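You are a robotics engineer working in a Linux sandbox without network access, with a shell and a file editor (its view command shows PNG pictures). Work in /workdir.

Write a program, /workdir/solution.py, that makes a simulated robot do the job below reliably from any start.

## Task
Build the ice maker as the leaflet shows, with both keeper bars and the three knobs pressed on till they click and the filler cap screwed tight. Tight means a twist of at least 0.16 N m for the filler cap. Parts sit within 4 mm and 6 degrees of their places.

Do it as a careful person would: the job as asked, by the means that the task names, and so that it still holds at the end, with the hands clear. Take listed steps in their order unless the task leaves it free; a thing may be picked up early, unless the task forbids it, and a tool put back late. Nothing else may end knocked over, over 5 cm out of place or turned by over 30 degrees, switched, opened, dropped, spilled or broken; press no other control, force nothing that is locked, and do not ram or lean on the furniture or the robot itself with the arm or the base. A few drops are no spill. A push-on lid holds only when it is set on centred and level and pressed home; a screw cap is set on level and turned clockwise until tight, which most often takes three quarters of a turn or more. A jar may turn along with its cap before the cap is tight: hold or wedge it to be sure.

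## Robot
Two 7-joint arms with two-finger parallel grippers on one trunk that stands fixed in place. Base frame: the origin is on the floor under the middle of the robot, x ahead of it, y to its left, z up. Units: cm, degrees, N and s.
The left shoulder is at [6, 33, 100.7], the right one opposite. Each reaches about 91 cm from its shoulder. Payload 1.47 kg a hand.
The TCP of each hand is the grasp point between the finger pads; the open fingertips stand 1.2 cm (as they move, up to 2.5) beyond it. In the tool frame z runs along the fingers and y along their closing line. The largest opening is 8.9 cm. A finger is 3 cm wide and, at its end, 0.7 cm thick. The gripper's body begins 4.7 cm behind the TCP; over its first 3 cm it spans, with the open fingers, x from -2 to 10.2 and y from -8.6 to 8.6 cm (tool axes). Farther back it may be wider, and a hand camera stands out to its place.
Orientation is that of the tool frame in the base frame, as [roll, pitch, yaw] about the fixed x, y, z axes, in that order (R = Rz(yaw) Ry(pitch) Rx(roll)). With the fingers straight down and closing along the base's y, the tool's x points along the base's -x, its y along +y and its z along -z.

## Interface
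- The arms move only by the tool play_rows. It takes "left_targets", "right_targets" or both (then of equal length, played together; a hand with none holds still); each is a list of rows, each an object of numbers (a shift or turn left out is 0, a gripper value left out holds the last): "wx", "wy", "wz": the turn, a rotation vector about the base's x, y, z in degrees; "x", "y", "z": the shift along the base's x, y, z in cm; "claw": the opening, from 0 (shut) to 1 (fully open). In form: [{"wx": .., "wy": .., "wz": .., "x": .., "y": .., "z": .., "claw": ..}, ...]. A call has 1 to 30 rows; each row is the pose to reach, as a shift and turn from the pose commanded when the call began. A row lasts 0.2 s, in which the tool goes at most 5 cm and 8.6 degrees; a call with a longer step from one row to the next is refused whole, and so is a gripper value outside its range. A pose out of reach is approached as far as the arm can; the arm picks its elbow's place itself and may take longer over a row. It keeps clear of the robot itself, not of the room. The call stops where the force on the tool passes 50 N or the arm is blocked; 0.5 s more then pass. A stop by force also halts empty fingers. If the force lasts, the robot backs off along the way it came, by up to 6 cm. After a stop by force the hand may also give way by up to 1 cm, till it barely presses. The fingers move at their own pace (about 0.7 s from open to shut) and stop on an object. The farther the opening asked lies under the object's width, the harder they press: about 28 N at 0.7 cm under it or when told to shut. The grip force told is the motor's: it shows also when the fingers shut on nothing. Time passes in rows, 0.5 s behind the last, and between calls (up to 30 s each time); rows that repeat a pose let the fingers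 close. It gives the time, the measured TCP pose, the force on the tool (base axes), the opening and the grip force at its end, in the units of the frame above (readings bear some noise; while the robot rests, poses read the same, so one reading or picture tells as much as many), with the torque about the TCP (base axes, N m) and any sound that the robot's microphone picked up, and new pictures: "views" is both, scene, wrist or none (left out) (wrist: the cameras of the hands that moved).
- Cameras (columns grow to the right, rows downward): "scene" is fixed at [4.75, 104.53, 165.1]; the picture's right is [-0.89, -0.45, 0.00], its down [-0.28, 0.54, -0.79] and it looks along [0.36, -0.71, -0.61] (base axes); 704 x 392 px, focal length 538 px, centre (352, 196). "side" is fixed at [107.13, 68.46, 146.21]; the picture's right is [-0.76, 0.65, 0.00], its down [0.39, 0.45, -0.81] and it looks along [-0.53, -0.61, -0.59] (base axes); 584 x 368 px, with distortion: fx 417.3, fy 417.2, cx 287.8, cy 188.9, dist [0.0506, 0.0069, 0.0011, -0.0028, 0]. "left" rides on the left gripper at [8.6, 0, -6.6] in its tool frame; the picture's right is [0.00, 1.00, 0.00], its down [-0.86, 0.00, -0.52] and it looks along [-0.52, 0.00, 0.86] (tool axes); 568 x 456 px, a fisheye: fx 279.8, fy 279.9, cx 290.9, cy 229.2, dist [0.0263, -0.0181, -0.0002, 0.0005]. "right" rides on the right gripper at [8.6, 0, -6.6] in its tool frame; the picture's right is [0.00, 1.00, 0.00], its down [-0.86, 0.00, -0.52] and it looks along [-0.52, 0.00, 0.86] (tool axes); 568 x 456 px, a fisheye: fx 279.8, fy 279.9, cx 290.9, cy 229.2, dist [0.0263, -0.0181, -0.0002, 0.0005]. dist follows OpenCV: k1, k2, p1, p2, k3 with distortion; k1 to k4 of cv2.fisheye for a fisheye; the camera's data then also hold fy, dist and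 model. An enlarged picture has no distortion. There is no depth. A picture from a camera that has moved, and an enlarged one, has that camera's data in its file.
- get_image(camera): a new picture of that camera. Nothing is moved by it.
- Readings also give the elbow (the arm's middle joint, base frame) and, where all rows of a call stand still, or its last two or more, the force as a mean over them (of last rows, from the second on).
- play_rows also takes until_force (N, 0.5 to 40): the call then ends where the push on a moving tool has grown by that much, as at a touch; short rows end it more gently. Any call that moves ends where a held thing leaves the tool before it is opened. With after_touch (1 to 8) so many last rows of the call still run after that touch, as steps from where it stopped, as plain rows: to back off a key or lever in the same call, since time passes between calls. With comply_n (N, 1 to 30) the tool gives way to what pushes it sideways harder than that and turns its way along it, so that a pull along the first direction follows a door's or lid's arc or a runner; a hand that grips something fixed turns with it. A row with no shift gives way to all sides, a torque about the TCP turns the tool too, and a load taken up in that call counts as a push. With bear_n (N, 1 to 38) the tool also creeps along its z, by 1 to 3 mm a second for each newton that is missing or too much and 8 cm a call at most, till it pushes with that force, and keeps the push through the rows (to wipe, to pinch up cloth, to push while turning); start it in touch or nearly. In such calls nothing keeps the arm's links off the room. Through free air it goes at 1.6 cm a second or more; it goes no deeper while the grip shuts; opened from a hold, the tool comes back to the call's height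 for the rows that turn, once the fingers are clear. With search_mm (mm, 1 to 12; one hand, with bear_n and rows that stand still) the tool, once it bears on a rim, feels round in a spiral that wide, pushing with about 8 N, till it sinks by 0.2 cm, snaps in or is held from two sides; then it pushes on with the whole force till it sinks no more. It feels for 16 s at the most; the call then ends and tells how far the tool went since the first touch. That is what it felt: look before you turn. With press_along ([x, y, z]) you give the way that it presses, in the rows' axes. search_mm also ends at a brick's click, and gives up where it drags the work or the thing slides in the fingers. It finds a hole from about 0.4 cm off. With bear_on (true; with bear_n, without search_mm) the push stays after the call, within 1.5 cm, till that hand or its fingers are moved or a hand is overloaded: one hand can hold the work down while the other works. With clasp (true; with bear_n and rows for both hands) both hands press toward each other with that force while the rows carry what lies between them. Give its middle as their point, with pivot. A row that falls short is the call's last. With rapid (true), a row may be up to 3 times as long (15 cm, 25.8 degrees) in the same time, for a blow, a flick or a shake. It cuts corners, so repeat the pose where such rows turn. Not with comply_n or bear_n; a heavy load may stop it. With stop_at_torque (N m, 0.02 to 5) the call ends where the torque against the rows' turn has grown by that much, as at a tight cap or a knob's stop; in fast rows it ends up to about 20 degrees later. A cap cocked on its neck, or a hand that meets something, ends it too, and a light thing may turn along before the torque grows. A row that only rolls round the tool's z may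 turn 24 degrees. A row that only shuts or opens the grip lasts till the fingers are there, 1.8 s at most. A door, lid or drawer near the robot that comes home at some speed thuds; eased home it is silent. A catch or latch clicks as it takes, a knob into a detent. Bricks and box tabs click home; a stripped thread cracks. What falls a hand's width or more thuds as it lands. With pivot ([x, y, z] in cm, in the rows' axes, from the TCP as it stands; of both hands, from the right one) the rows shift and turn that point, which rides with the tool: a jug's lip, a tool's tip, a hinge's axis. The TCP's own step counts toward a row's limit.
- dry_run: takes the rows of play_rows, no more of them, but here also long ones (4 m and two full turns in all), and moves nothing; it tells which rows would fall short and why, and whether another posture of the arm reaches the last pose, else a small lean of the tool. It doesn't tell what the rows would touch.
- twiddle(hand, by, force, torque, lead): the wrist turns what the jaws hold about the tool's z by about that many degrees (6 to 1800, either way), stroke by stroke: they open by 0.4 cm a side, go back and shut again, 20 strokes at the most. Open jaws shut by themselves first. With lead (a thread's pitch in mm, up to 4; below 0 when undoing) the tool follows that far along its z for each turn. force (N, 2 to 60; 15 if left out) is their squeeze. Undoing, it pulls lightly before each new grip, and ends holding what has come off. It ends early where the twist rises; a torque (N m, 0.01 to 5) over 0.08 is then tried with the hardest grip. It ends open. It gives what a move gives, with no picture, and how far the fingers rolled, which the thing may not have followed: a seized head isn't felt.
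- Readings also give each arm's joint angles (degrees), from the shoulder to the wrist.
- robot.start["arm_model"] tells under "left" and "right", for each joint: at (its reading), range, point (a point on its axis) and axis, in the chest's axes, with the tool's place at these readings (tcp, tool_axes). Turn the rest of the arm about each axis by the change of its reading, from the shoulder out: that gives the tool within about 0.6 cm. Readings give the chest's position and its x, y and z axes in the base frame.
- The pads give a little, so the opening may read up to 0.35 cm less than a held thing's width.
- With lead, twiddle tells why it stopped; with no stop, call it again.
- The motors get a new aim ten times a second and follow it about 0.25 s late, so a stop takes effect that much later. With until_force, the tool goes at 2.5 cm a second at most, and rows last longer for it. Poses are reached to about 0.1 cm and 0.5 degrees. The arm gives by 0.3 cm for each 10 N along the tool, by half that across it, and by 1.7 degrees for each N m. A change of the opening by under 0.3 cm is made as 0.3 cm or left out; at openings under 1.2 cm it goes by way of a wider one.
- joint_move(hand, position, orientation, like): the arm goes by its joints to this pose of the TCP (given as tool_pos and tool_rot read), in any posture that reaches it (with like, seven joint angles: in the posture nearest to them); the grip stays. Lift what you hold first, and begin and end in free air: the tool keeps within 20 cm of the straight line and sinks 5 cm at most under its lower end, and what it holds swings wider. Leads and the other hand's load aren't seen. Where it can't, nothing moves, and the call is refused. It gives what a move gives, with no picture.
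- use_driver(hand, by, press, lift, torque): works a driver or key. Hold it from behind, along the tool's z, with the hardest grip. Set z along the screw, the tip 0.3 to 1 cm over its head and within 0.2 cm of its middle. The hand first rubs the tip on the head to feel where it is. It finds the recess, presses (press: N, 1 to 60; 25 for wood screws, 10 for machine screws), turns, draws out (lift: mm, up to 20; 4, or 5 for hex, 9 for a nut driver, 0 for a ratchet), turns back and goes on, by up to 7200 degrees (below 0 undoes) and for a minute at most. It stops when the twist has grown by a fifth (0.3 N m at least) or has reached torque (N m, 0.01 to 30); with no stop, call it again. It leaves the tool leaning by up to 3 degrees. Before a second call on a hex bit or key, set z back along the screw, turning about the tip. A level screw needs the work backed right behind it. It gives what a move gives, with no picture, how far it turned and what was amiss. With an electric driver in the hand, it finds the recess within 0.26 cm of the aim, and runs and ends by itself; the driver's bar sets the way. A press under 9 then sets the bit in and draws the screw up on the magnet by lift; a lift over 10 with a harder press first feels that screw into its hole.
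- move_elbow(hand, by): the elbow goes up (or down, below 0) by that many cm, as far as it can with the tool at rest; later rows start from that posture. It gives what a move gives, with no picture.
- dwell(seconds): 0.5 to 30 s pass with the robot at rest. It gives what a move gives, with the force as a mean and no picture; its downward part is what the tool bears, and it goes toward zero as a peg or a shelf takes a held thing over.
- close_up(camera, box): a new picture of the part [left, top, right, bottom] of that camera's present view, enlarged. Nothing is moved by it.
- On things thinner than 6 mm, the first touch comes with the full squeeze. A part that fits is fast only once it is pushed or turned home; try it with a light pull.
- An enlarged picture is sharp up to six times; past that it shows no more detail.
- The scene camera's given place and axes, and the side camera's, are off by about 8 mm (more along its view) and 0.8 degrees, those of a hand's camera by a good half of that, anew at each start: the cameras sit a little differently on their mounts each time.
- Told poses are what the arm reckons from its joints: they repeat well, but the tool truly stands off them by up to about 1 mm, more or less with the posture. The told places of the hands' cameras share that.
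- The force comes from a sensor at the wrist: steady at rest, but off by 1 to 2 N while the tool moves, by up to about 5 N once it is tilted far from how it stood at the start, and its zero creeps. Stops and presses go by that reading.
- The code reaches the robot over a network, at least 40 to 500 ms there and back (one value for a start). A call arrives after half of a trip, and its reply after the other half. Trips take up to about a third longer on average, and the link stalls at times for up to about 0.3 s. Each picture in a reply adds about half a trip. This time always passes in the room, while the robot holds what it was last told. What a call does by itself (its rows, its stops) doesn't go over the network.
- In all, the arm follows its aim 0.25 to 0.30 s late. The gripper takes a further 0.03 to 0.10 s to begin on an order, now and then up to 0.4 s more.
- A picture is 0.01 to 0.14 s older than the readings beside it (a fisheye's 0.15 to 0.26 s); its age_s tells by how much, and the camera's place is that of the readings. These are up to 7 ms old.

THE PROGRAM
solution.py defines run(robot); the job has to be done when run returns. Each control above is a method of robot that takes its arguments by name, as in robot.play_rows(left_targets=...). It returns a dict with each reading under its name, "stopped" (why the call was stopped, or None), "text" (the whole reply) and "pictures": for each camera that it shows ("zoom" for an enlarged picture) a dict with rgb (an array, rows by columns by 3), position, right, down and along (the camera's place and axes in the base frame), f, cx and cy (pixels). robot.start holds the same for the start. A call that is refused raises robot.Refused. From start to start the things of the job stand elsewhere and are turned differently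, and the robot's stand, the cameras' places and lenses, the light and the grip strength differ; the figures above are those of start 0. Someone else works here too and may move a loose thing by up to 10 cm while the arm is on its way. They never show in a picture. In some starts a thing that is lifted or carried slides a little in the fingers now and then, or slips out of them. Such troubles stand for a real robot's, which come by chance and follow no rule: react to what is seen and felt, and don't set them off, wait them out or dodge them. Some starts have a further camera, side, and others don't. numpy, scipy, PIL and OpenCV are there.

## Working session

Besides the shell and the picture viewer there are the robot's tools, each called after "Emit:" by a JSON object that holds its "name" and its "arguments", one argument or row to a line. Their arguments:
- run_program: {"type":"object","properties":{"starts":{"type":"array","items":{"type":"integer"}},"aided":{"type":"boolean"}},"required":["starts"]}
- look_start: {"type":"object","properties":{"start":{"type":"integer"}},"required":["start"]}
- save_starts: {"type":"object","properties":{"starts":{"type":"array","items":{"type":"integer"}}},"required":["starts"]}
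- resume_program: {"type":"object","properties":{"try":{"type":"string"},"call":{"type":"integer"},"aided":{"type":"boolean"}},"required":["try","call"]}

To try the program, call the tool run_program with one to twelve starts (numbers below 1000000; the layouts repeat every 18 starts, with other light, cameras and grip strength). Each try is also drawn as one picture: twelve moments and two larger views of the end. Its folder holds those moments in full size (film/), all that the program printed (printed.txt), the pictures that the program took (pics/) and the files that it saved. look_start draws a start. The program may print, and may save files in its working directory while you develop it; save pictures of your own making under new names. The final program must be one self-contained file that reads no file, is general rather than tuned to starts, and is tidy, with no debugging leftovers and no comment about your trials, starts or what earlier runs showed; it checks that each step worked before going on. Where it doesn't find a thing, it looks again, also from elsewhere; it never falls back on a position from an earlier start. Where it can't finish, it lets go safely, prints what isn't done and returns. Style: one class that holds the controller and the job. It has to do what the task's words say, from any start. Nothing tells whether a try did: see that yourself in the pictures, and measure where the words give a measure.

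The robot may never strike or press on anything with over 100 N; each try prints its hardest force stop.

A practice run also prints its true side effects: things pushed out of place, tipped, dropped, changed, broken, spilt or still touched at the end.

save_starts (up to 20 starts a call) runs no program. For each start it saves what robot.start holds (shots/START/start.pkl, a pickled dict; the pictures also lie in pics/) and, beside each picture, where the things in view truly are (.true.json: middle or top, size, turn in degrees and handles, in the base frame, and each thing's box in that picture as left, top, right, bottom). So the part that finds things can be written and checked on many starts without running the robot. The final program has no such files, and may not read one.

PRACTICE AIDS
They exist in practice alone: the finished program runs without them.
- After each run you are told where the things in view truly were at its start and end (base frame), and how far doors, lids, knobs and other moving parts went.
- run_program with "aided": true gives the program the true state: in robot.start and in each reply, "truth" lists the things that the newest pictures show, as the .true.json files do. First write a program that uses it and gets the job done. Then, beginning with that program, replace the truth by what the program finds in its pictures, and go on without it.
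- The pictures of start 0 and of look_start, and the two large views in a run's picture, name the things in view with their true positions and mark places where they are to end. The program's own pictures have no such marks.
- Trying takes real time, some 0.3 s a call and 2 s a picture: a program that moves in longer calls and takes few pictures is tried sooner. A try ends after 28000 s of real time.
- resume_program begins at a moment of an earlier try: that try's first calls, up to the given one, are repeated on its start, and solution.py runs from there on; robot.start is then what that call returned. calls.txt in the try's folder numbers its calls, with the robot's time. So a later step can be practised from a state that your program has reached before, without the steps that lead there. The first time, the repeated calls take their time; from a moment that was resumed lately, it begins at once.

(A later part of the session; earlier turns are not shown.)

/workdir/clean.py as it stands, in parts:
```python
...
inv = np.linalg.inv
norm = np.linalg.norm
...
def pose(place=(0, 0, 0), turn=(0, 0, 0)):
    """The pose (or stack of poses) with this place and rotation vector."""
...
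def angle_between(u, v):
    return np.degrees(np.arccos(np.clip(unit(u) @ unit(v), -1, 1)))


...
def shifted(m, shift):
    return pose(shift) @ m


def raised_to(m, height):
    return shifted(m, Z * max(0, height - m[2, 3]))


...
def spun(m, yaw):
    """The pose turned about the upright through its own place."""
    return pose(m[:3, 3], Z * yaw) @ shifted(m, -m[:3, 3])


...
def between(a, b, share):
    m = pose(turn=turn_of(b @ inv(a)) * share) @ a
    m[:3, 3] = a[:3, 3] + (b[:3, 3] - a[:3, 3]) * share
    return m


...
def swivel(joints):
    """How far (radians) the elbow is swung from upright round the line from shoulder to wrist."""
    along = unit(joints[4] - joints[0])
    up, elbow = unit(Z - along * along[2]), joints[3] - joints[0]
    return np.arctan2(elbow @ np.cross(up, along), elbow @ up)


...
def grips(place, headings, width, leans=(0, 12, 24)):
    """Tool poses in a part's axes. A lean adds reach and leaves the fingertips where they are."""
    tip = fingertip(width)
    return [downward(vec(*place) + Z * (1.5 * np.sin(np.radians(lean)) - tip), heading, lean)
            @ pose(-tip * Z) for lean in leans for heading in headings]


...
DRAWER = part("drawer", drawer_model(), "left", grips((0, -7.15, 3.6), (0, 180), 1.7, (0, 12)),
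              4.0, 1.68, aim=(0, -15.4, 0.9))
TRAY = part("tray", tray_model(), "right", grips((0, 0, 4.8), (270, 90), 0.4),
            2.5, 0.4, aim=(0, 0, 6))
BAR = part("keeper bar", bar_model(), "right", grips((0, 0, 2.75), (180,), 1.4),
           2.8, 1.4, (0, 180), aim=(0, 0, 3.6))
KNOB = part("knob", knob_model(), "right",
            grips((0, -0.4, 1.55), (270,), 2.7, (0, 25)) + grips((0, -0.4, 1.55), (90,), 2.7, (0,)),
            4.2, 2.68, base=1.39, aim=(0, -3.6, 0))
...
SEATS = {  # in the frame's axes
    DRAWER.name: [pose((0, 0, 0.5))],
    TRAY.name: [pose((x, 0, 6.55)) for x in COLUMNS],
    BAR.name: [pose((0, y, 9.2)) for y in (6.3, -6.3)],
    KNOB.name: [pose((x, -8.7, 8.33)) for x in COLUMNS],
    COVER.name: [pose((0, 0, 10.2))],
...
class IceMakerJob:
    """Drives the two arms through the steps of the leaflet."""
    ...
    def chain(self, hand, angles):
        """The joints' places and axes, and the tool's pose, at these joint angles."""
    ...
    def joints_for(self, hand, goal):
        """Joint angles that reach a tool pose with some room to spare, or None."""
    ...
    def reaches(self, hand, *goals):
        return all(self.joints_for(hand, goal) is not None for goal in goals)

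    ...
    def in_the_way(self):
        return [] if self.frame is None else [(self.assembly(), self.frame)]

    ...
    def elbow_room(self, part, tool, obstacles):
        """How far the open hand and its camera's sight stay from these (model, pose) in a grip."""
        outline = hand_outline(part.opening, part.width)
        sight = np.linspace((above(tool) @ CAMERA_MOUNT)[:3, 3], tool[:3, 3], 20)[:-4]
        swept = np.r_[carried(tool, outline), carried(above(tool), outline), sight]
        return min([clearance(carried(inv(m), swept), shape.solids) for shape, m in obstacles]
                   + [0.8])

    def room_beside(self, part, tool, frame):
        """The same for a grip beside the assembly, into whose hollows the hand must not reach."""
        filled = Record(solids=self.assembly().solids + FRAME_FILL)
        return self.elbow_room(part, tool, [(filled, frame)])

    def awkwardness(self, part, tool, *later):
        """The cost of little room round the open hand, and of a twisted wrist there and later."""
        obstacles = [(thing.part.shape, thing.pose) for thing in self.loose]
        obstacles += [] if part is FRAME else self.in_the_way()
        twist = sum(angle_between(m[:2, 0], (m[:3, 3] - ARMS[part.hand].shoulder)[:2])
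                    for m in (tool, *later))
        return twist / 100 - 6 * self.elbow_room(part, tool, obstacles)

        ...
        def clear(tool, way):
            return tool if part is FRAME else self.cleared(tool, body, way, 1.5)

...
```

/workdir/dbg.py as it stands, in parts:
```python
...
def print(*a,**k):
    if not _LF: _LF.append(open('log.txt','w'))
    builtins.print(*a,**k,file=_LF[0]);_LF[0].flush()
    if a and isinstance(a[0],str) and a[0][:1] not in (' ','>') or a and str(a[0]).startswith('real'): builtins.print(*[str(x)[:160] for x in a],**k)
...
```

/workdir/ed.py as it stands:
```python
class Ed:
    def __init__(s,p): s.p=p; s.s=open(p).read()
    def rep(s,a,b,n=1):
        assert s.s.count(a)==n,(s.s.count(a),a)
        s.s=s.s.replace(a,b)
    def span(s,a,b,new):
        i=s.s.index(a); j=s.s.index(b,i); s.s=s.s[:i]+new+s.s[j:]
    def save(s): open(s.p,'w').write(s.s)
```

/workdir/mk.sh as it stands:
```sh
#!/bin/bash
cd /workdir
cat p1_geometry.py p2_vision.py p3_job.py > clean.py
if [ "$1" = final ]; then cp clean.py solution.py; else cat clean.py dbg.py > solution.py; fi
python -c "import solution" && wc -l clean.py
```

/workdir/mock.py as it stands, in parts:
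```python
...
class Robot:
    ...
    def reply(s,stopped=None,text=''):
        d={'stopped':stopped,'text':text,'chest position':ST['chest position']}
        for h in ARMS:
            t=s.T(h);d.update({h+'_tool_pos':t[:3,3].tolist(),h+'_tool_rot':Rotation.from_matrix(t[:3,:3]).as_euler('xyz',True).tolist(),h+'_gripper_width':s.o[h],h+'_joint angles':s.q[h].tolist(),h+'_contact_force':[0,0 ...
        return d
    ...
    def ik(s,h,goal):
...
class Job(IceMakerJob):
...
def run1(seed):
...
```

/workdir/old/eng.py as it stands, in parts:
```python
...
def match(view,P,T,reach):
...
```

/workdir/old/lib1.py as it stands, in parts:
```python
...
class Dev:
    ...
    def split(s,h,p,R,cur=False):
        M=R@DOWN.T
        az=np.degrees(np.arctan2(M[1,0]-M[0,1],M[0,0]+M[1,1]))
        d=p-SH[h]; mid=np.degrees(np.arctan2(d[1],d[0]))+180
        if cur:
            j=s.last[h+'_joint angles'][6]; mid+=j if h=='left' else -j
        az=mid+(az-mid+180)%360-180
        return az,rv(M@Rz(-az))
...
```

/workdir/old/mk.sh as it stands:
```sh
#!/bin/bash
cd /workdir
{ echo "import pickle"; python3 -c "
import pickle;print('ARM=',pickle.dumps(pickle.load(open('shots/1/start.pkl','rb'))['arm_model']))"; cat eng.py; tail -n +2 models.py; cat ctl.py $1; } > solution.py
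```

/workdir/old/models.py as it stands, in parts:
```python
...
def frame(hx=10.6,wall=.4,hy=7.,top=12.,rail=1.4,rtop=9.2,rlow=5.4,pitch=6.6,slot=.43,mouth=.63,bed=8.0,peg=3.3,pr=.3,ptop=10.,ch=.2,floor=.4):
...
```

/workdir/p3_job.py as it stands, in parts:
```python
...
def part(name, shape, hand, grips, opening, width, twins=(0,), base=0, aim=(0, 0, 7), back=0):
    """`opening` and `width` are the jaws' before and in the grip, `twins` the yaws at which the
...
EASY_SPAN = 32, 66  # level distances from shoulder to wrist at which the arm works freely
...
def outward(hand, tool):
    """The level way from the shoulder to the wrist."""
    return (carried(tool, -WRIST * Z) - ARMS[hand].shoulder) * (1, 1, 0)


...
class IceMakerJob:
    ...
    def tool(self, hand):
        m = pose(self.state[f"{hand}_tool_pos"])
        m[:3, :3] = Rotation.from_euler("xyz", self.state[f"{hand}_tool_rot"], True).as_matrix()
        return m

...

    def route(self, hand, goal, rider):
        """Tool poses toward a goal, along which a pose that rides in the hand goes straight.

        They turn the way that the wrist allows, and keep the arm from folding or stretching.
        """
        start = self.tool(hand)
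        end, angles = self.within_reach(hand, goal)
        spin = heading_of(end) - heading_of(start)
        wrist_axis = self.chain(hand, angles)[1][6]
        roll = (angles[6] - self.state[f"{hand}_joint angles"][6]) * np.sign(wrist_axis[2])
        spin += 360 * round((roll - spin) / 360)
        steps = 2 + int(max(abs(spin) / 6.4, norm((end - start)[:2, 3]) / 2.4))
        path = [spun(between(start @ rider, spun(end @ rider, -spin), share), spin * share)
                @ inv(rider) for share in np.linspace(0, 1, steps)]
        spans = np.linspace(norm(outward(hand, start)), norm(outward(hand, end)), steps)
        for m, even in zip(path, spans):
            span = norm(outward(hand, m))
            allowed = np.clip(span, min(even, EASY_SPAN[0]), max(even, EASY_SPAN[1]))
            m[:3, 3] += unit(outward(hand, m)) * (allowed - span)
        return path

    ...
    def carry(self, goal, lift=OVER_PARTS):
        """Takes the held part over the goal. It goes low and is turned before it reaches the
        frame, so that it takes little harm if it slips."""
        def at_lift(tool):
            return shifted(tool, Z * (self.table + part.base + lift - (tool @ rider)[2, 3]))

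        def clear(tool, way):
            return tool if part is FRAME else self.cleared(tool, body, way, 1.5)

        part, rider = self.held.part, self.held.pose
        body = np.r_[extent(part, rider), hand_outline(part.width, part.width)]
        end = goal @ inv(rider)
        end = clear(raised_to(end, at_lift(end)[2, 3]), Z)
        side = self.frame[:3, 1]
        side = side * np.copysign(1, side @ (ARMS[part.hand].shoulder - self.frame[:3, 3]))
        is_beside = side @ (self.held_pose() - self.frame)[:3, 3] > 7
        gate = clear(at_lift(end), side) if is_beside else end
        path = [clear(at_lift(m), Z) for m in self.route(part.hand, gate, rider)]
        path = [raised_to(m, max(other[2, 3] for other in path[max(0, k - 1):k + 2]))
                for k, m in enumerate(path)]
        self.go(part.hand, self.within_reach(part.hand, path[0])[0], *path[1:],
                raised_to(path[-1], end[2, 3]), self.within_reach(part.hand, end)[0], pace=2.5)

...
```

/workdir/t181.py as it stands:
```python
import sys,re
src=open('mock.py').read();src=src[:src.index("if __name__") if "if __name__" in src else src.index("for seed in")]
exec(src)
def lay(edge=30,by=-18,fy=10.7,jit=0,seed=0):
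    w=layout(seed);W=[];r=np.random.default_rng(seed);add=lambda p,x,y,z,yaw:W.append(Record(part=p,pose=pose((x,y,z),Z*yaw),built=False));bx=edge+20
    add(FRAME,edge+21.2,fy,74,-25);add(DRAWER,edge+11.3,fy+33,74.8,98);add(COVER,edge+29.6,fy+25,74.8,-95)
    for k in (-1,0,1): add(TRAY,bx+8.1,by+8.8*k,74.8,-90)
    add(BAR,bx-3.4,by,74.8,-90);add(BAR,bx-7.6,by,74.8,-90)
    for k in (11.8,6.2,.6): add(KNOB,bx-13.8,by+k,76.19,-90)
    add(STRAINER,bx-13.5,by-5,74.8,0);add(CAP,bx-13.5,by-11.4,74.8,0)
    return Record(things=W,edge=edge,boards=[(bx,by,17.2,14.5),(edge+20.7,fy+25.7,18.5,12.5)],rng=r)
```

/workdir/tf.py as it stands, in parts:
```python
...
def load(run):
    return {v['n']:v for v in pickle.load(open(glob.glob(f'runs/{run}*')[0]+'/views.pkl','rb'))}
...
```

```bash
cd /workdir && cat >> t181.py <<'E'
REC=[]
_c=Robot.collide
def collide(s,h):
    if h=='right':
        p,ax,t=s.k.chain(h,s.q[h]);REC.append((s.ctx,p[3],s.q[h].copy(),t[:3,3],outer(p,ax),np.degrees(swivel(p))))
def outer(p,ax):
    f=ax[4];c=p[4]+f*((p[3]-p[4])@f)
    return c[1]
Robot.collide=collide
def go(**k):
    global layout
    old=layout;w=lambda seed:W
    W=lay(**k);layout=w;REC.clear();run1(0);layout=old
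    import itertools
    for c,g in itertools.groupby(REC,key=lambda r:r[0]):
        g=list(g);m=min(g,key=lambda r:r[4])
        if m[4]<THR: print('   ',c,'elbow',m[1].round(1),'outer %.1f'%m[4],'sw %.0f->%.0f'%(g[0][5],m[5]),m[2].round(),m[3].round(1))
if __name__=='__main__':
    THR=-27;go()
E
timeout 100 python t181.py; python - <<'E'
import pickle,numpy as np
from clean import *
ST=pickle.load(open('shots/12/start.pkl','rb'));k=IceMakerJob.__new__(IceMakerJob);k.robot=Record(start=ST);k.state=ST
p,ax,t=k.chain('right',[-30.8, 24.6, 59.7, 131.4, 1.0, 22.7, -62.6]);print(p.round(1),ax.round(2),np.degrees(swivel(p)))
E
grep -h -o "right_elbow[^]]*\]\|right \[[^]]*\] \[[^]]*\]" runs/027_start121/log.txt | head -3; grep -m3 -B1 -A1 leant runs/027_start121/log.txt | cut -c1-700; grep -n "elbow\|joint angles" dbg.py | cut -c1-300
```

```text
0 edge 30 F(43,10,-0) ok  8s
    carry knob elbow [ 19.7 -40.2 126.2] outer -40.1 sw 30->-28 [-47.  28.  78. 123.  -7.  39. -59.] [50.1 -4.7 91.3]
    knob elbow [ 21.2 -39.6 125.5] outer -39.4 sw -29->-29 [-41.  29.  72. 124.  -9.  35. -57.] [50.1 -3.7 89. ]
    letgo elbow [ 23.6 -39.1 123.9] outer -38.6 sw -29->-30 [-34.  33.  63. 125. -13.  29. -56.] [50.1 -3.3 84.3]
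    press elbow [ 23.6 -39.1 123.9] outer -38.6 sw -30->-30 [-34.  33.  63. 125. -13.  29. -56.] [50.1 -3.3 84.3]
    viewframe elbow [ 17.6 -39.3 127.4] outer -39.5 sw -29->-26 [-52.  24.  86. 117.  -3.  48. -58.] [50.1 -3.3 98. ]
[[  6.  -33.  100.7]
 [  6.  -33.  100.7]
 [ 16.5 -39.2 127.4]
 [ 20.9 -36.6 126.3]
 [ 40.6 -17.4 104.5]
 [ 40.6 -17.4 104.5]
 [ 48.  -10.7  97.2]] [[ 0.    0.    1.  ]
 [ 0.51  0.86  0.  ]
 [ 0.36 -0.21  0.91]
 [-0.42  0.84  0.36]
 [ 0.39  0.52 -0.76]
 [-0.4   0.84  0.37]
 [ 0.04  0.42 -0.91]] -21.16141111142561
right [0.206, -0.045, 0.135] [0.159, 0.364, -0.092]
   c73 joint l [51.82, -21.08, 97.98] [179.7, -12.0, 0.2] F[0.5, -0.1, 0.4] T[0.0, 0.05, -0.01] w8.88 q[45, 48, 16, 46, -22, 79, 59] e[13, 116] t134  
   c74 play_ l [50.04, -21.84, 94.98] [-176.9, -10.7, -3.3] F[0.7, 0.5, -0.3] T[-0.07, 0.06, -0.01] w4.00 q[36, 57, 46, 44, -48, 86, 64] e[13, 113] t136  ['the left wrist leant on something, up to 22 N', 'stopped in row 2 (left hand): the arm was blocked; the commanded pose is now the measured one']
drawer: stopped in row 2 (left hand): the arm was blocked; the commanded pose is now the measured one
60:            print('   c%d %s %s %s %s F%s T%s w%.2f q%s e%s t%.0f %s %s'%(s.n,name[:5],h[0],_r(r[h+'_tool_pos']),_r(r[h+'_tool_rot'],1),_r(r[h+'_contact_force'],1),r[h+'_torque'],r[h+'_gripper_width'],[int(a) for a in r[h+'_joint angles']],[int(a) for a in r[h+'_elbow'][1:]],r['t'],opt or '',extr
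```

```bash
cd /workdir && python - <<'E'
import re,glob
for f in sorted(glob.glob('runs/03[01]_*/log.txt')):
    rows=[];ctx=''
    for l in open(f):
        if l.startswith('>'): ctx=l.strip()[:30]
        m=re.match(r'\s+c(\d+) (\w+) r (\[.*?\]).* q(\[.*?\]) e\[(-?\d+), (\d+)\]',l)
        if m: rows.append((int(m[5]),int(m[1]),m[2],m[3],m[4],ctx))
    rows=[r for r in rows if r[1]>10]
    if rows: print(f[5:17],min(rows))
E
sed -n "$(grep -n '^KNOB' clean.py | head -1| cut -d: -f1),+6p" clean.py; grep -n -A12 "^SEATS" clean.py; sed -n "$(grep -n 'def awkwardness' clean.py | cut -d: -f1),+8p" clean.py; grep -n -A6 "^def grips" clean.py
```

```text
030_start130 (-17, 144, 'joint', '[66.33, -26.99, 97.97]', '[-129, -54, 98, 74, 53, 92, -21]', '> examine tray [69.3, -26.9, 7')
030_start131 (-24, 254, 'play_', '[53.28, -3.09, 97.95]', '[-109, -14, 129, 107, 39, 60, -87]', '> aim [6.6, -8.7, 8.3, 0]')
030_start137 (-22, 150, 'joint', '[70.14, -31.76, 97.92]', '[-143, -57, 103, 61, 56, 95, -24]', '> examine tray [73.1, -31.7, 7')
030_start138 (-21, 87, 'joint', '[37.53, 6.04, 97.93]', '[-27, -34, 79, 127, 13, 40, 46]', '> calibrate')
030_start139 (-31, 243, 'play_', '[48.63, -8.24, 97.94]', '[9, -2, 11, 122, 29, 54, -85]', '> aim [6.6, -8.7, 8.3, 0]')
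030_start140 (-29, 425, 'play_', '[35.15, -29.71, 77.38]', '[-17, -11, 37, 171, 54, 6, -37]', '> examine filler cap [35.7, -2')
030_start142 (-31, 242, 'play_', '[49.32, -8.26, 98.01]', '[6, -1, 14, 121, 30, 54, -86]', '> aim [6.6, -8.7, 8.3, 0]')
030_start143 (-18, 148, 'joint', '[66.35, -31.73, 97.92]', '[-132, -54, 98, 75, 53, 91, -26]', '> examine tray [69.3, -31.8, 7')
030_start144 (-23, 147, 'joint', '[71.28, -31.87, 98.0]', '[-147, -59, 104, 54, 57, 96, -20]', '> examine tray [74.3, -31.8, 7')
030_start145 (-37, 237, 'play_', '[49.0, -3.33, 84.18]', '[-30, 27, 60, 127, -1, 26, -65]', '> aim [6.6, -8.7, 8.3, 0]')
030_start146 (-27, 278, 'joint', '[77.19, -22.05, 98.09]', '[-159, -63, 114, 39, 80, 96, 92]', '> examine knob [78.6, -23.8, 7')
031_start147 (-40, 221, 'play_', '[53.56, -9.58, 84.24]', '[-38, 31, 60, 122, -5, 32, -69]', '> aim [6.6, -8.7, 8.3, 0]')
031_start148 (-19, 446, 'play_', '[41.87, 6.35, 98.09]', '[-35, -34, 76, 131, 69, 37, -55]', '> examine knob [49.3, 6.1, 75.')
031_start149 (-24, 358, 'play_', '[53.65, -3.33, 97.91]', '[-115, -13, 135, 106, 38, 60, -87]', '> aim [6.6, -8.7, 8.3, 0]')
031_start150 (-19, 159, 'joint', '[61.39, -9.66, 98.06]', '[-139, -60, 112, 37, 54, 117, -90]', '> examine tray [59.0, -9.8, 74')
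031_start151 (-25, 150, 'joint', '[71.23, -36.49, 97.98]', '[-151, -59, 105, 55, 56, 96, -28]', '> examine tray [74.2, -36.4, 7')
031_start152 (-22, 296, 'play_', '[59.15, -3.24, 98.02]', '[-125, -24, 138, 92, 44, 66, -89]', '> aim [6.6, -8.7, 8.3, 0]')
031_start153 (-27, 369, 'play_', '[50.18, -3.97, 98.02]', '[-97, -7, 120, 114, 36, 56, -87]', '> aim [-6.6, -8.7, 8.3, 0]')
031_start154 (-20, 207, 'joint', '[70.54, -26.55, 97.89]', '[-140, -58, 103, 58, 56, 95, -20]', '> examine tray [73.6, -26.5, 7')
031_start155 (-25, 156, 'play_', '[72.95, -31.69, 97.94]', '[-153, -61, 107, 45, 57, 98, -18]', '> find_frame')
031_start156 (-23, 288, 'joint', '[32.92, -11.3, 98.04]', '[-13, -59, 50, 149, 38, 61, 10]', '> bring knob [0.0, -8.7, 8.3, ')
031_start157 (-32, 268, 'play_', '[42.9, -10.68, 98.11]', '[10, -23, 16, 144, 28, 38, -44]', '> find_frame')
031_start158 (-29, 387, 'play_', '[35.19, -29.81, 77.41]', '[-18, -11, 39, 172, 51, 5, -35]', '> examine filler cap [35.6, -2')
KNOB = part("knob", knob_model(), "right",
            grips((0, -0.4, 1.55), (270,), 2.7, (0, 25)) + grips((0, -0.4, 1.55), (90,), 2.7, (0,)),
            4.2, 2.68, base=1.39, aim=(0, -3.6, 0))
COVER = part("cover", cover_model(), "left", grips((0, 0, 4.5), (270, 90), 4.2),
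             6.5, 4.2, (0, 180), back=6)
STRAINER = part("strainer", strainer_model(), "right", grips((0, 0, 4.3), (215,), 1.0),
                3.0, 1.0, ANY_YAW, back=4)
749:SEATS = {  # in the frame's axes
750-    DRAWER.name: [pose((0, 0, 0.5))],
751-    TRAY.name: [pose((x, 0, 6.55)) for x in COLUMNS],
752-    BAR.name: [pose((0, y, 9.2)) for y in (6.3, -6.3)],
753-    KNOB.name: [pose((x, -8.7, 8.33)) for x in COLUMNS],
754-    COVER.name: [pose((0, 0, 10.2))],
755-    STRAINER.name: [pose((0, 0, 12.68))],
756-    CAP.name: [pose((0, 0, 13.75))],  # before it is turned down
757-}
758-SHAFT = shaft_model()
759-DRAWER_FRONT = (placed(DRAWER.shape, SEATS[DRAWER.name][0]).solids
760-                + [box(-10.6, 10.6, -9, -6, 3.3, 6)])
761-FOOTPRINT = rectangle(-10.6, 10.6, -7, 7)
    def awkwardness(self, part, tool, *later):
        """The cost of little room round the open hand, and of a twisted wrist there and later."""
        obstacles = [(thing.part.shape, thing.pose) for thing in self.loose]
        obstacles += [] if part is FRAME else self.in_the_way()
        twist = sum(angle_between(m[:2, 0], (m[:3, 3] - ARMS[part.hand].shoulder)[:2])
                    for m in (tool, *later))
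        return twist / 100 - 6 * self.elbow_room(part, tool, obstacles)

    def plan_grip(self, part, lying, goal=None):
658:def grips(place, headings, width, leans=(0, 12, 24)):
659-    """Tool poses in a part's axes. A lean adds reach and leaves the fingertips where they are."""
660-    tip = fingertip(width)
661-    return [downward(vec(*place) + Z * (1.5 * np.sin(np.radians(lean)) - tip), heading, lean)
662-            @ pose(-tip * Z) for lean in leans for heading in headings]
663-
664-
```

```bash
cd /workdir && cat > t181b.py <<'E'
exec(open('t181.py').read().split("if __name__=='__main__':\n    THR")[0])
import itertools
THR=-99;go()
on=0
for c,g in itertools.groupby(REC,key=lambda r:r[0]):
    g=list(g)
    if c=='hover knob': on=1
    if on and c in('hover knob','grasp','carry knob'):
        print(c,[(r[3].round().astype(int).tolist(),round(r[5]),round(r[1][1])) for r in g[::max(1,len(g)//5)]+g[-1:]],g[0][2].round(),g[-1][2].round())
    if c=='hover strainer': break
E
timeout 100 python t181b.py; grep -A22 "examine knob" runs/030_start145/log.txt | grep -v fit | head -16 | cut -c1-210;  grep -A22 "examine knob" runs/031_start147/log.txt | grep -v fit | head -14 | cut -c1-210
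```

```text
0 edge 30 F(43,10,-0) ok  9s
hover knob [([43, 4, 90], 76, -6), ([43, 4, 93], 76, -6), ([43, 4, 96], 76, -6), ([43, 4, 98], 76, -7), ([32, -6, 95], 49, -27), ([32, -6, 92], 47, -26), ([32, -6, 88], 44, -25), ([32, -6, 85], 40, -24), ([32, -6, 85], 40, -24)] [-71. -69.  83. 105.  68.  91.   3.] [-13. -41.  77. 158.  41.  26.  28.]
grasp [([33, -6, 83], 35, -22), ([34, -6, 80], 31, -20), ([35, -6, 78], 27, -18), ([35, -6, 78], 27, -18)] [-21. -36.  86. 158.  42.  19.  28.] [-46. -29. 110. 155.  42.   6.  26.]
carry knob [([35, -6, 80], 30, -20), ([37, -6, 84], 25, -23), ([41, -6, 84], 5, -28), ([45, -6, 83], -13, -35), ([49, -5, 83], -27, -39), ([50, -5, 89], -28, -40), ([50, -4, 91], -28, -40)] [-37. -30.  99. 156.  41.  11.  27.] [-44.  28.  76. 122.  -8.  38. -58.]
hover knob [([43, 9, 98], 38, -15), ([33, -12, 95], 57, -16), ([33, -12, 91], 56, -16), ([33, -12, 88], 55, -15), ([33, -12, 85], 53, -15), ([33, -12, 85], 53, -15)] [-68. -34.  96. 107.  56.  68. -79.] [-39. -53.  75. 148.  57.  66.  -5.]
grasp [([36, -12, 83], 51, -13), ([36, -12, 80], 50, -12), ([36, -12, 78], 49, -12), ([36, -12, 78], 49, -12)] [-49. -49.  83. 144.  59.  62.  -8.] [-56. -49.  95. 145.  67.  55. -11.]
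carry knob [([36, -12, 79], 49, -12), ([37, -11, 83], 47, -13), ([39, -9, 83], 42, -14), ([41, -6, 83], 38, -14), ([43, -4, 83], 34, -14), ([43, -4, 89], 32, -17), ([44, -3, 91], 32, -17)] [-53. -49.  91. 145.  64.  57. -10.] [-67. -30.  97. 118.  34.  63. -76.]
hover knob [([43, 9, 98], 38, -15), ([33, -17, 95], 61, -14), ([33, -17, 91], 60, -14), ([33, -17, 88], 59, -14), ([33, -17, 85], 58, -13), ([33, -17, 85], 58, -13)] [-68. -34.  96. 107.  56.  68. -79.] [-41. -58.  71. 153.  59.  69. -15.]
grasp [([36, -17, 83], 54, -12), ([36, -17, 80], 53, -11), ([36, -17, 78], 52, -11), ([36, -17, 78], 52, -11)] [-51. -54.  79. 150.  61.  64. -17.] [-57. -52.  91. 150.  70.  57. -21.]
carry knob [([36, -17, 79], 53, -11), ([36, -16, 83], 52, -13), ([36, -12, 83], 48, -14), ([36, -8, 83], 43, -15), ([37, -5, 83], 39, -15), ([37, -4, 89], 39, -17), ([37, -3, 91], 40, -17)] [-55. -52.  87. 150.  66.  59. -19.] [-46. -37.  82. 128.  41.  65. -76.]
> examine knob [36.1, -6.1, 75.3, 7] [48.9, -2.3, 82.2, 0]
   c215 play_ r [42.2, 3.64, 97.96] [-179.8, -0.9, 0.0] F[0.2, 0.7, 0.2] T[-0.07, 0.02, 0.0] w0.00 q[-67, -59, 79, 101, 58, 92, 7] e[-8, 116] t388  
   c216 joint r [35.79, -3.52, 97.9] [179.9, 0.1, -83.4] F[0.2, 0.2, 0.5] T[-0.03, 0.03, 0.0] w0.00 q[-40, -41, 69, 123, 39, 77, 96] e[-17, 124] t391  
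   c217 play_ r [35.76, -3.6, 83.87] [-179.9, 0.0, -83.2] F[0.1, 0.0, 0.2] T[0.0, 0.02, -0.01] w4.20 q[-50, -40, 91, 134, 50, 57, 90] e[-14, 122] t392  
   c219 play_ r [35.84, -3.53, 97.96] [-179.8, 0.1, -83.3] F[0.2, 0.4, 0.2] T[-0.05, 0.03, -0.02] w4.20 q[-40, -41, 68, 123, 39, 77, 96] e[-17, 124] t396  
   c220 joint r [31.86, -6.21, 97.93] [-179.9, -24.8, -0.2] F[-0.5, 0.7, -0.2] T[-0.06, -0.12, -0.06] w4.20 q[-4, -52, 53, 148, 29, 51, 27] e[-27, 121] t398  
   c221 play_ r [31.82, -6.32, 85.06] [179.9, -25.3, -0.3] F[-0.3, 0.6, 0.2] T[-0.05, -0.07, -0.06] w4.20 q[-12, -39, 76, 158, 38, 25, 30] e[-24, 124] t400  
   c223 play_ r [32.72, -6.24, 82.58] [-179.8, -24.9, -0.2] F[-0.4, 0.8, 0.0] T[-0.06, -0.08, -0.07] w4.20 q[-20, -33, 85, 158, 38, 17, 30] e[-22, 125] t402  
   c224 play_ r [34.89, -6.21, 78.04] [179.6, -25.1, 0.1] F[-0.3, 0.9, -0.1] T[-0.1, -0.09, -0.07] w4.20 q[-47, -28, 109, 155, 37, 5, 29] e[-18, 125] t406 {'until_force': 5} 
   c225 play_ r [34.88, -6.23, 78.03] [179.6, -25.1, 0.1] F[-0.4, 0.8, 0.0] T[-0.08, -0.09, -0.07] w2.72 q[-47, -28, 109, 155, 37, 5, 29] e[-18, 125] t407  
   c226 play_ r [48.81, -3.69, 91.19] [179.8, -25.1, 89.7] F[-0.6, 1.0, 0.4] T[-0.15, -0.06, -0.07] w2.72 q[-42, 18, 73, 125, 7, 37, -67] e[-36, 128] t412  
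> aim [6.6, -8.7, 8.3, 0]
   c227 play_ r [48.74, -3.72, 84.16] [179.9, -25.0, 90.2] F[-0.6, 0.5, 0.5] T[-0.1, -0.06, -0.07] w2.72 q[-31, 26, 60, 128, 0, 26, -65] e[-36, 125] t416 {'until_force': 6} 
  HELD [0.39, 0.02, 2.37] [113.1, 113.6, 25.8]
   c229 joint l [48.3, 21.86, 97.91] [179.7, 20.1, 89.9] F[-0.6, 0.2, 0.1] T[-0.02, -0.09, 0.01] w4.48 q[61, -14, -52, 127, 9, 58, 95] e[38, 129] t419  
   c230 play_ l [48.26, 21.8, 83.15] [-179.8, 20.2, 90.1] F[0.0, 0.1, -0.2] T[-0.02, -0.01, -0.02] w3.96 q[61, 10, -54, 135, 42, 44, 65] e[27, 129] t421  
> examine knob [41.3, -11.3, 76.2, -89] [53.5, -8.2, 82.3, 0]
   c213 play_ r [46.87, -2.16, 98.02] [179.4, 0.0, 0.1] F[0.0, -0.3, 0.1] T[0.04, 0.0, -0.01] w0.00 q[-76, -60, 78, 100, 58, 94, -1] e[-7, 116] t394  
   c214 joint r [36.85, -11.41, 97.97] [180.0, -25.0, 1.0] F[0.3, 0.9, 0.4] T[-0.13, 0.07, -0.06] w0.00 q[-19, -57, 54, 149, 42, 52, 5] e[-21, 119] t396  
   c215 play_ r [36.88, -11.35, 85.2] [180.0, -25.2, 1.4] F[0.4, 1.0, 0.7] T[-0.14, 0.09, -0.06] w4.23 q[-25, -43, 79, 158, 58, 26, 2] e[-20, 122] t397  
   c217 play_ r [37.64, -11.14, 82.77] [-179.9, -24.5, 0.2] F[0.5, 0.8, 0.6] T[-0.12, 0.1, -0.05] w4.23 q[-33, -38, 87, 156, 61, 20, 1] e[-18, 123] t400  
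   c218 play_ r [39.76, -11.15, 78.15] [179.9, -25.2, 0.2] F[0.3, 0.7, 0.4] T[-0.09, 0.06, -0.04] w4.23 q[-59, -30, 114, 151, 71, 5, -9] e[-16, 124] t403 {'until_force': 5} 
   c219 play_ r [39.77, -11.2, 78.15] [179.9, -25.2, 0.2] F[0.4, 0.8, 0.4] T[-0.11, 0.07, -0.05] w2.73 q[-59, -30, 114, 151, 71, 5, -9] e[-16, 124] t404  
   c220 play_ r [53.49, -9.6, 91.24] [179.8, -25.4, 89.9] F[0.1, 0.2, 0.1] T[-0.05, 0.01, 0.0] w2.73 q[-46, 24, 70, 119, 0, 42, -70] e[-39, 126] t410  
> aim [6.6, -8.7, 8.3, 0]
   c221 play_ r [53.56, -9.58, 84.24] [179.8, -25.4, 89.9] F[0.0, 0.3, 0.2] T[-0.06, -0.01, 0.0] w2.73 q[-38, 31, 60, 122, -5, 32, -69] e[-40, 124] t414 {'until_force': 6} 
  HELD [0.43, -0.0, 2.39] [113.0, 113.5, 25.4]
   c223 joint l [52.73, 15.99, 98.03] [-179.9, 20.0, 90.1] F[0.5, 0.9, 0.5] T[-0.1, 0.06, -0.02] w4.48 q[-68, 10, 84, 116, 10, 57, 100] e[36, 129] t417  
   c224 play_ l [52.76, 15.9, 83.22] [-179.9, 20.1, 90.1] F[0.1, 0.8, 0.2] T[-0.1, 0.0, 0.01] w3.95 q[-44, 27, 60, 126, -6, 35, 106] e[40, 125] t419  
   c225 play_ l [52.82, 13.44, 83.2] [-179.9, 20.0, 90.1] F[0.2, 0.9, 0.7] T[-0.09, 0.03, 0.01] w3.95 q[-39, 27, 58, 125, -7, 34, 110] e[39, 125] t421 {'until_force': 3} 
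```

```bash
cd /workdir && cat > t181c.py <<'E'
exec(open('t181.py').read().split("if __name__=='__main__':\n    THR")[0])
w=lay();r=Robot(w);j=Job(r);j.table=74.;j.edge=30;j.upset=False
for fx,fy,kx,ky in ((42.9,10.3,36.2,-6.2),(47,4.5,41.3,-11.3)):
    j.frame=pose((fx,fy,74));j.built=[(p,s) for p in (DRAWER,TRAY,BAR) for s in SEATS[p.name]]
    lying=pose((kx,ky,76.19),Z*-90);goal=j.frame@SEATS[KNOB.name][0]@pose(KNOB.aim)
    j.loose=[Record(part=KNOB,pose=shifted(lying,-5.6*Y))]
    for g in KNOB.grips:
        t=lying@g;q=j.joints_for('right',t)
        print('room %.2f beside %.2f awk %.2f'%(j.elbow_room(KNOB,t,j.in_the_way()),j.room_beside(KNOB,t,j.frame),j.awkwardness(KNOB,t,goal@g)),j.reaches('right',t,shifted(t,7*Z),shifted(goal@g,7*Z)),q is not None and q.round())
    g=KNOB.grips[1];t=lying@g;rider=inv(g)
    for name in ('both','lag','lead','after','before'):
      for lift in (5.5,):
        r.q['right']=j.joints_for('right',raised_to(shifted(t,-3*X),98))
        for m in (raised_to(shifted(t,-3*X),85),t,shifted(t,lift*Z)): r.ik('right',m)
        j.state=r.reply();a=shifted(lying,lift*Z);b=raised_to(shifted(goal,-1.5*Y),a[2,3]);ys=[]
        for s in np.linspace(0,1,30):
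            u,v={'both':(s,s),'lag':(s**.5,s**2),'lead':(s**2,s**.5),'after':(min(1,2*s),max(0,2*s-1)),'before':(max(0,2*s-1),min(1,2*s))}[name]
            m=spun(shifted(a,(b-a)[:3,3]*u),90*v);r.ik('right',m@g);ys.append(j.chain('right',r.q['right'])[0][3][1])
        print('  ',name,'min %.1f'%min(ys),r.q['right'].round())
E
timeout 100 python t181c.py; sed -n "$(grep -n 'def elbow_room' clean.py | cut -d: -f1),+12p" clean.py; sed -n "$(grep -n 'def stand_frame_for_parts' clean.py | cut -d: -f1),+13p" clean.py; grep -n -A14 "^def hemmed_in" clean.py
```

```text
room 0.12 beside 0.12 awk 0.24 True [-56. -52.  98. 138.  67.  58.  -4.]
room 0.80 beside 0.80 awk -3.81 True [-37. -53. 104. 150.  80.  27.   1.]
room 0.12 beside 0.12 awk 1.90 False False
   both min -35.7 [-27.  23.  55. 128.   8.  28. -73.]
   lag min -25.9 [-125.  -16.  151.  124.   50.   41. -101.]
   lead min -30.3 [ 10.  14.  18. 126.  34.  33. -91.]
   after min -25.3 [-128.  -16.  154.  125.   49.   40. -101.]
   before min -31.2 [ 15.  14.  12. 126.  36.  34. -93.]
room 0.12 beside 0.12 awk 0.21 True [-67. -58.  97. 135.  71.  63. -16.]
room 0.77 beside 0.77 awk -3.67 True [-47. -59. 102. 150.  91.  34. -18.]
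room 0.12 beside 0.12 awk 1.93 True [-67. -58.  97. 135.  71.  63. 164.]
   both min -28.5 [-115.  -26.  128.  119.   59.   54. -113.]
   lag min -23.4 [-118.  -24.  132.  119.   57.   52. -112.]
   lead min -35.2 [-22.  22.  42. 123.  17.  35. -86.]
   after min -22.5 [-119.  -24.  133.  119.   56.   52. -112.]
   before min -34.4 [-18.  20.  38. 123.  20.  35. -89.]
    def elbow_room(self, part, tool, obstacles):
        """How far the open hand and its camera's sight stay from these (model, pose) in a grip."""
        outline = hand_outline(part.opening, part.width)
        sight = np.linspace((above(tool) @ CAMERA_MOUNT)[:3, 3], tool[:3, 3], 20)[:-4]
        swept = np.r_[carried(tool, outline), carried(above(tool), outline), sight]
        return min([clearance(carried(inv(m), swept), shape.solids) for shape, m in obstacles]
                   + [0.8])

    def room_beside(self, part, tool, frame):
        """The same for a grip beside the assembly, into whose hollows the hand must not reach."""
        filled = Record(solids=self.assembly().solids + FRAME_FILL)
        return self.elbow_room(part, tool, [(filled, frame)])

    def stand_frame_for_parts(self):
        """Turns the frame's front to the right, so one hand can back what the other presses."""
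        self.move_frame(0, (self.edge + 13, -4), 5, "right")
        self.park("left")
        self.attempts("right", "calibrating", lambda: self.calibrate(
            "right", ((180, 31), (90, 5), (270, 45), (270, 0))))
        if not self.attempts("right", DRAWER.name, lambda: self.push_drawer_home("right")):
            print("The drawer is not seen to be home.")
        view = self.overview("right", self.edge + 22, -22)
        for kind in (TRAY, BAR, KNOB, STRAINER, CAP):
            self.take_note(view, kind)
        right, left = ZONES["right"]
        self.zones["right"] = min([right] + [thing.pose[1, 3] - 12 for thing in self.loose]), left

702:def hemmed_in(way):
703-    """A small part that lies too near the frame for its usual grips. A leaning hand takes it from
704-    any side, whichever way it lies, to lay it down elsewhere."""
705-    places = way.shape.edges[:, :3]
706-    foot = (places.min(0) + places.max(0)) / 2 * (1, 1, 0) - way.base * Z
707-    holds = [downward(foot + height * Z, heading, lean) @ pose(-2.1 * Z)
708-             for lean, height in ((-25, 1.3), (35, 1.5), (55, 1.75))
709-             for heading in range(0, 360, 15)]
710-    way = part(way.name, way.shape, way.hand, holds, np.ptp(places, axis=0).max() + 2.4, 1.0,
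711-               base=way.base)
712-    way.tipping, way.widest = 0, way.opening - 0.5
713-    return way
714-
715-
716-ANY_YAW = range(0, 360, 30)
```

```bash
cd /workdir && python - <<'E'
from ed import Ed
e=Ed('p3_job.py')
e.rep('''    def route(self, hand, goal, rider):
        """Tool poses toward a goal, along which a pose that rides in the hand goes straight.

        They turn the way that the wrist allows, and keep the arm from folding or stretching.
        """''','''    def route(self, hand, goal, rider, lag=1):
        """Tool poses toward a goal, along which a pose that rides in the hand goes straight.

        They turn the way that the wrist allows, and keep the arm from folding or stretching.
        With a `lag` over 1 most of the turn comes late.
        """''')
e.rep('''        steps = 2 + int(max(abs(spin) / 6.4, norm((end - start)[:2, 3]) / 2.4))
        path = [spun(between(start @ rider, spun(end @ rider, -spin), share), spin * share)
''','''        steps = 2 + int(max(abs(spin) / 6.4, norm((end - start)[:2, 3]) / 2.4))
        path = [spun(between(start @ rider, spun(end @ rider, -spin), share), spin * share ** lag)
''')
e.rep('''        path = [clear(at_lift(m), Z) for m in self.route(part.hand, gate, rider)]
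''','''        is_cramped = (part is KNOB and angle_between(self.tool(part.hand)[:3, 2], -Z) > 15
                      and norm(outward(part.hand, self.tool(part.hand))) < EASY_SPAN[0] + 6)
        lag = 4 if is_cramped else 1  # a turn with the wrist folded swings the elbow outward
        path = [clear(at_lift(m), Z) for m in self.route(part.hand, gate, rider, lag)]
''')
e.save()
E
./mk.sh final; cat > t181d.py <<'E'
exec(open('t181.py').read().split("if __name__=='__main__':\n    THR")[0])
import itertools
THR=-27
for k in eval(sys.argv[1]):
    print(k);go(**k)
    for c,g in itertools.groupby(REC,key=lambda r:r[0]):
        g=list(g)
        if c=='carry knob': print('      ',len(g),[(r[3].round().astype(int).tolist(),round(r[1][1])) for r in g[::max(1,len(g)//6)]+g[-1:]],g[-1][2].round())
E
(timeout 100 python t181d.py "[dict(),dict(edge=35,by=-23,fy=5),dict(edge=33,by=-18,fy=10)]" > o1.txt &
timeout 100 python t181d.py "[dict(edge=30,by=-23,fy=5),dict(edge=30,by=-28,fy=3),dict(edge=40,by=-23,fy=5)]" > o2.txt; wait); cat o1.txt o2.txt
```

```text
1989 clean.py
{}
0 edge 30 F(43,10,-0) ok  17s
       33 [([35, -6, 80], -20), ([38, -6, 84], -20), ([41, -5, 87], -20), ([45, -5, 86], -25), ([47, -5, 85], -26), ([49, -5, 83], -23), ([50, -5, 89], -26), ([50, -4, 91], -26)] [-118.  -10.  143.  120.   41.   48.  -91.]
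       23 [([36, -12, 79], -12), ([36, -11, 83], -13), ([38, -10, 83], -14), ([39, -8, 83], -14), ([41, -6, 83], -14), ([42, -5, 83], -14), ([43, -4, 85], -15), ([43, -4, 91], -17), ([44, -3, 91], -17)] [-67. -30.  97. 118.  34.  63. -76.]
       23 [([36, -17, 79], -11), ([36, -17, 83], -12), ([36, -14, 83], -13), ([36, -11, 83], -14), ([36, -8, 83], -15), ([37, -6, 83], -15), ([37, -4, 85], -16), ([37, -4, 91], -17), ([37, -3, 91], -17)] [-46. -37.  82. 128.  41.  65. -76.]
{'edge': 35, 'by': -23, 'fy': 5}
0 edge 35 F(48,5,-0) ok  16s
       33 [([40, -11, 80], -16), ([43, -11, 84], -16), ([46, -10, 87], -16), ([50, -10, 86], -21), ([52, -10, 85], -23), ([54, -10, 83], -21), ([55, -10, 89], -23), ([55, -9, 91], -23)] [-116.  -20.  130.  112.   48.   58. -102.]
       23 [([41, -17, 79], -9), ([41, -16, 83], -10), ([43, -15, 83], -10), ([44, -13, 83], -10), ([46, -11, 83], -11), ([47, -10, 83], -11), ([48, -9, 85], -12), ([48, -9, 91], -14), ([48, -8, 91], -13)] [-78. -39.  96. 114.  43.  68. -89.]
       23 [([41, -22, 79], -9), ([41, -22, 83], -10), ([41, -19, 83], -10), ([41, -16, 83], -11), ([41, -13, 83], -12), ([42, -11, 83], -13), ([42, -9, 85], -14), ([42, -9, 91], -15), ([42, -8, 91], -15)] [-58. -39.  83. 126.  43.  67. -87.]
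{'edge': 33, 'by': -18, 'fy': 10}
0 edge 33 F(46,10,-0) ok  15s
       33 [([38, -6, 80], -18), ([41, -6, 84], -18), ([44, -5, 87], -18), ([48, -5, 86], -23), ([50, -5, 85], -24), ([52, -5, 83], -22), ([53, -5, 89], -24), ([53, -4, 91], -24)] [-122.  -16.  144.  113.   43.   51.  -93.]
       23 [([39, -12, 79], -10), ([39, -11, 83], -11), ([41, -10, 83], -12), ([42, -8, 83], -12), ([44, -6, 83], -12), ([45, -5, 83], -12), ([46, -4, 85], -13), ([46, -4, 91], -15), ([46, -3, 91], -15)] [-76. -35. 101. 112.  38.  66. -80.]
       23 [([39, -17, 79], -10), ([39, -17, 83], -11), ([39, -14, 83], -11), ([39, -11, 83], -12), ([39, -8, 83], -13), ([40, -6, 83], -13), ([40, -4, 85], -14), ([40, -4, 91], -15), ([40, -3, 91], -15)] [-56. -38.  87. 123.  42.  67. -80.]
{'edge': 30, 'by': -23, 'fy': 5}
0 edge 30 F(43,5,-0) ok  16s
    carry knob elbow [ 21.  -40.5 125.3] outer -40.5 sw 30->-26 [-43.  29.  65. 130.  -4.  29. -70.] [50.1 -9.7 83.3]
    knob elbow [ 20.8 -40.  125.6] outer -39.8 sw -23->-25 [-42.  28.  65. 130.  -3.  30. -69.] [50.1 -8.7 84.3]
    letgo elbow [ 21.  -39.8 125.5] outer -39.6 sw -25->-25 [-41.  28.  65. 129.  -3.  29. -68.] [50.1 -8.3 84.3]
    press elbow [ 21.  -39.8 125.5] outer -39.5 sw -25->-25 [-41.  28.  65. 129.  -3.  29. -68.] [50.1 -8.3 84.3]
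    viewframe elbow [ 19.2 -39.7 126.6] outer -39.4 sw -24->-24 [-46.  25.  71. 128.  -0.  34. -69.] [50.1 -8.3 87.3]
       33 [([35, -11, 80], -21), ([37, -10, 87], -22), ([41, -10, 87], -21), ([45, -10, 86], -26), ([47, -10, 85], -33), ([49, -10, 83], -39), ([50, -10, 89], -40), ([50, -9, 91], -39)] [-55.  21.  80. 126.   3.  40. -70.]
       23 [([36, -17, 79], -11), ([36, -16, 83], -12), ([38, -15, 83], -13), ([39, -13, 83], -13), ([41, -11, 83], -14), ([42, -10, 83], -14), ([43, -9, 85], -15), ([43, -9, 91], -17), ([43, -8, 91], -17)] [-62. -33.  87. 124.  38.  63. -84.]
       23 [([36, -22, 79], -11), ([36, -21, 83], -12), ([36, -19, 83], -13), ([36, -16, 83], -14), ([36, -13, 83], -15), ([37, -11, 83], -16), ([37, -9, 85], -17), ([37, -9, 91], -18), ([37, -8, 91], -18)] [-42. -38.  73. 134.  41.  65. -83.]
{'edge': 30, 'by': -28, 'fy': 3}
0 edge 30 F(43,-0,-0) ok  11s
    carry knob elbow [ 17.7 -36.4 127.9] outer -35.9 sw 31->-13 [-36.  17.  52. 132.  21.  33. -93.] [ 50.1 -14.7  83.3]
    knob elbow [ 17.4 -36.2 128. ] outer -35.6 sw -7->-13 [-37.  16.  54. 132.  21.  34. -91.] [ 50.1 -13.7  84.3]
    letgo elbow [ 17.5 -36.2 128. ] outer -35.5 sw -14->-13 [-36.  16.  54. 131.  20.  33. -91.] [ 50.1 -13.3  84.3]
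    press elbow [ 17.5 -36.2 128. ] outer -35.5 sw -13->-13 [-36.  16.  54. 131.  20.  33. -91.] [ 50.1 -13.3  84.3]
    viewframe elbow [ 15.4 -35.  128.9] outer -34.2 sw -10->-10 [-39.  11.  57. 130.  24.  39. -92.] [ 50.1 -13.3  87.3]
       33 [([35, -16, 80], -21), ([37, -15, 87], -21), ([43, -14, 89], -20), ([45, -15, 86], -26), ([47, -15, 85], -30), ([49, -15, 83], -35), ([50, -15, 89], -34), ([50, -14, 91], -33)] [-42.   4.  57. 128.  29.  47. -94.]
       23 [([36, -22, 79], -11), ([36, -21, 83], -12), ([38, -20, 83], -13), ([39, -18, 83], -14), ([41, -16, 83], -15), ([42, -15, 83], -16), ([43, -14, 85], -17), ([43, -14, 91], -18), ([43, -13, 91], -18)] [-59. -32.  80. 129.  37.  62. -90.]
       23 [([36, -27, 79], -11), ([36, -26, 83], -11), ([37, -24, 83], -13), ([36, -21, 83], -14), ([36, -18, 83], -15), ([37, -16, 83], -16), ([37, -14, 85], -17), ([37, -14, 91], -18), ([37, -13, 91], -17)] [-41. -42.  67. 140.  42.  67. -91.]
{'edge': 40, 'by': -23, 'fy': 5}
0 edge 40 F(53,5,-0) ok  10s
       33 [([45, -11, 80], -12), ([48, -11, 84], -12), ([51, -10, 87], -12), ([55, -10, 86], -15), ([57, -10, 85], -17), ([59, -10, 83], -17), ([60, -10, 89], -19), ([60, -9, 91], -19)] [-120.  -32.  126.   99.   56.   67. -105.]
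       23 [([46, -17, 79], -7), ([46, -16, 83], -8), ([48, -15, 83], -8), ([49, -13, 83], -9), ([51, -11, 83], -9), ([52, -10, 83], -10), ([53, -9, 85], -10), ([53, -9, 91], -12), ([53, -8, 91], -12)] [-91. -45. 101. 103.  46.  73. -92.]
       23 [([46, -22, 79], -8), ([46, -22, 83], -8), ([46, -19, 83], -9), ([46, -16, 83], -9), ([46, -13, 83], -10), ([47, -11, 83], -10), ([47, -9, 85], -11), ([47, -9, 91], -13), ([47, -8, 91], -13)] [-73. -42.  91. 117.  46.  70. -91.]
```

```bash
cd /workdir && sed -i 's/self.move_frame(0, (self.edge + 13, -4), 5, "right")/self.move_frame(0, (self.edge + 13, -4), 7, "right")/' p3_job.py && ./mk.sh final; sed -i "s/if c=='carry knob': print.*/if c=='carry knob': print('      ',len(g),round(min(r[1][1] for r in g)),g[-1][2].round())/" t181d.py
(timeout 100 python t181d.py "[dict(),dict(edge=35,by=-23,fy=5),dict(edge=44,by=-18,fy=10)]" > o1.txt &
timeout 100 python t181d.py "[dict(edge=30,by=-23,fy=5),dict(edge=30,by=-28,fy=3),dict(edge=44,by=-23,fy=5)]" > o2.txt; wait); cat o1.txt o2.txt; (timeout 100 python mock.py 0 6 > o1.txt & timeout 100 python mock.py 6 12 > o2.txt; wait); cat o1.txt o2.txt | cut -c1-250
```

```text
1989 clean.py
{}
0 edge 30 F(43,12,-0) ok  14s
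       23 -16 [-91. -33. 116. 103.  33.  65. -76.]
       23 -16 [-69. -32. 100. 115.  35.  64. -75.]
       23 -17 [-49. -37.  85. 125.  41.  65. -74.]
{'edge': 35, 'by': -23, 'fy': 5}
0 edge 35 F(48,7,-0) ok  10s
       23 -13 [-98. -41. 111.  98.  41.  70. -87.]
       23 -13 [-78. -40.  98. 112.  43.  69. -87.]
       23 -15 [-59. -40.  86. 124.  43.  67. -85.]
{'edge': 44, 'by': -18, 'fy': 10}
0 edge 44 F(55,11,-0) ok  15s
       23 -13 [-116.  -52.  122.   72.   43.   79.  -82.]
       23 -11 [-98. -48. 110.  91.  46.  75. -85.]
       23 -11 [-81. -47.  99. 105.  48.  74. -86.]
{'edge': 30, 'by': -23, 'fy': 5}
0 edge 30 F(43,7,-0) ok  14s
       23 -16 [-86. -33. 107. 109.  35.  64. -82.]
       23 -16 [-64. -34.  90. 121.  38.  64. -82.]
       23 -18 [-43. -38.  77. 132.  41.  65. -80.]
{'edge': 30, 'by': -28, 'fy': 3}
0 edge 30 F(43,2,-0) ok  9s
       23 -16 [-82. -34.  99. 115.  37.  65. -90.]
       23 -17 [-60. -33.  83. 127.  37.  63. -87.]
       23 -18 [-41. -41.  70. 138.  42.  67. -88.]
{'edge': 44, 'by': -23, 'fy': 5}
0 edge 44 F(57,7,-0) ok  12s
       23 -13 [-118.  -54.  117.   72.   47.   81.  -88.]
       23 -11 [-101.  -50.  106.   91.   49.   77.  -91.]
       23 -11 [-84. -46.  98. 106.  48.  73. -91.]
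0 edge 39 F(60,8,-170) ok  15s
1 edge 36 F(64,7,-28) ok  11s
2 edge 32 F(51,11,82) ok  13s
3 edge 29 F(49,8,6) ok  18s
4 edge 44 F(62,11,-44) ok  13s
5 edge 41 F(69,12,-96) ok ['carry frame: frame hits cover'] 17s
6 edge 37 F(62,7,65) ok  13s
7 edge 38 F(59,7,134) ok  13s
8 edge 33 F(55,11,-17) ok  12s
9 edge 42 F(68,13,150) ok  12s
10 edge 44 F(69,15,-27) ok  15s
11 edge 30 F(48,4,154) ok  14s
```

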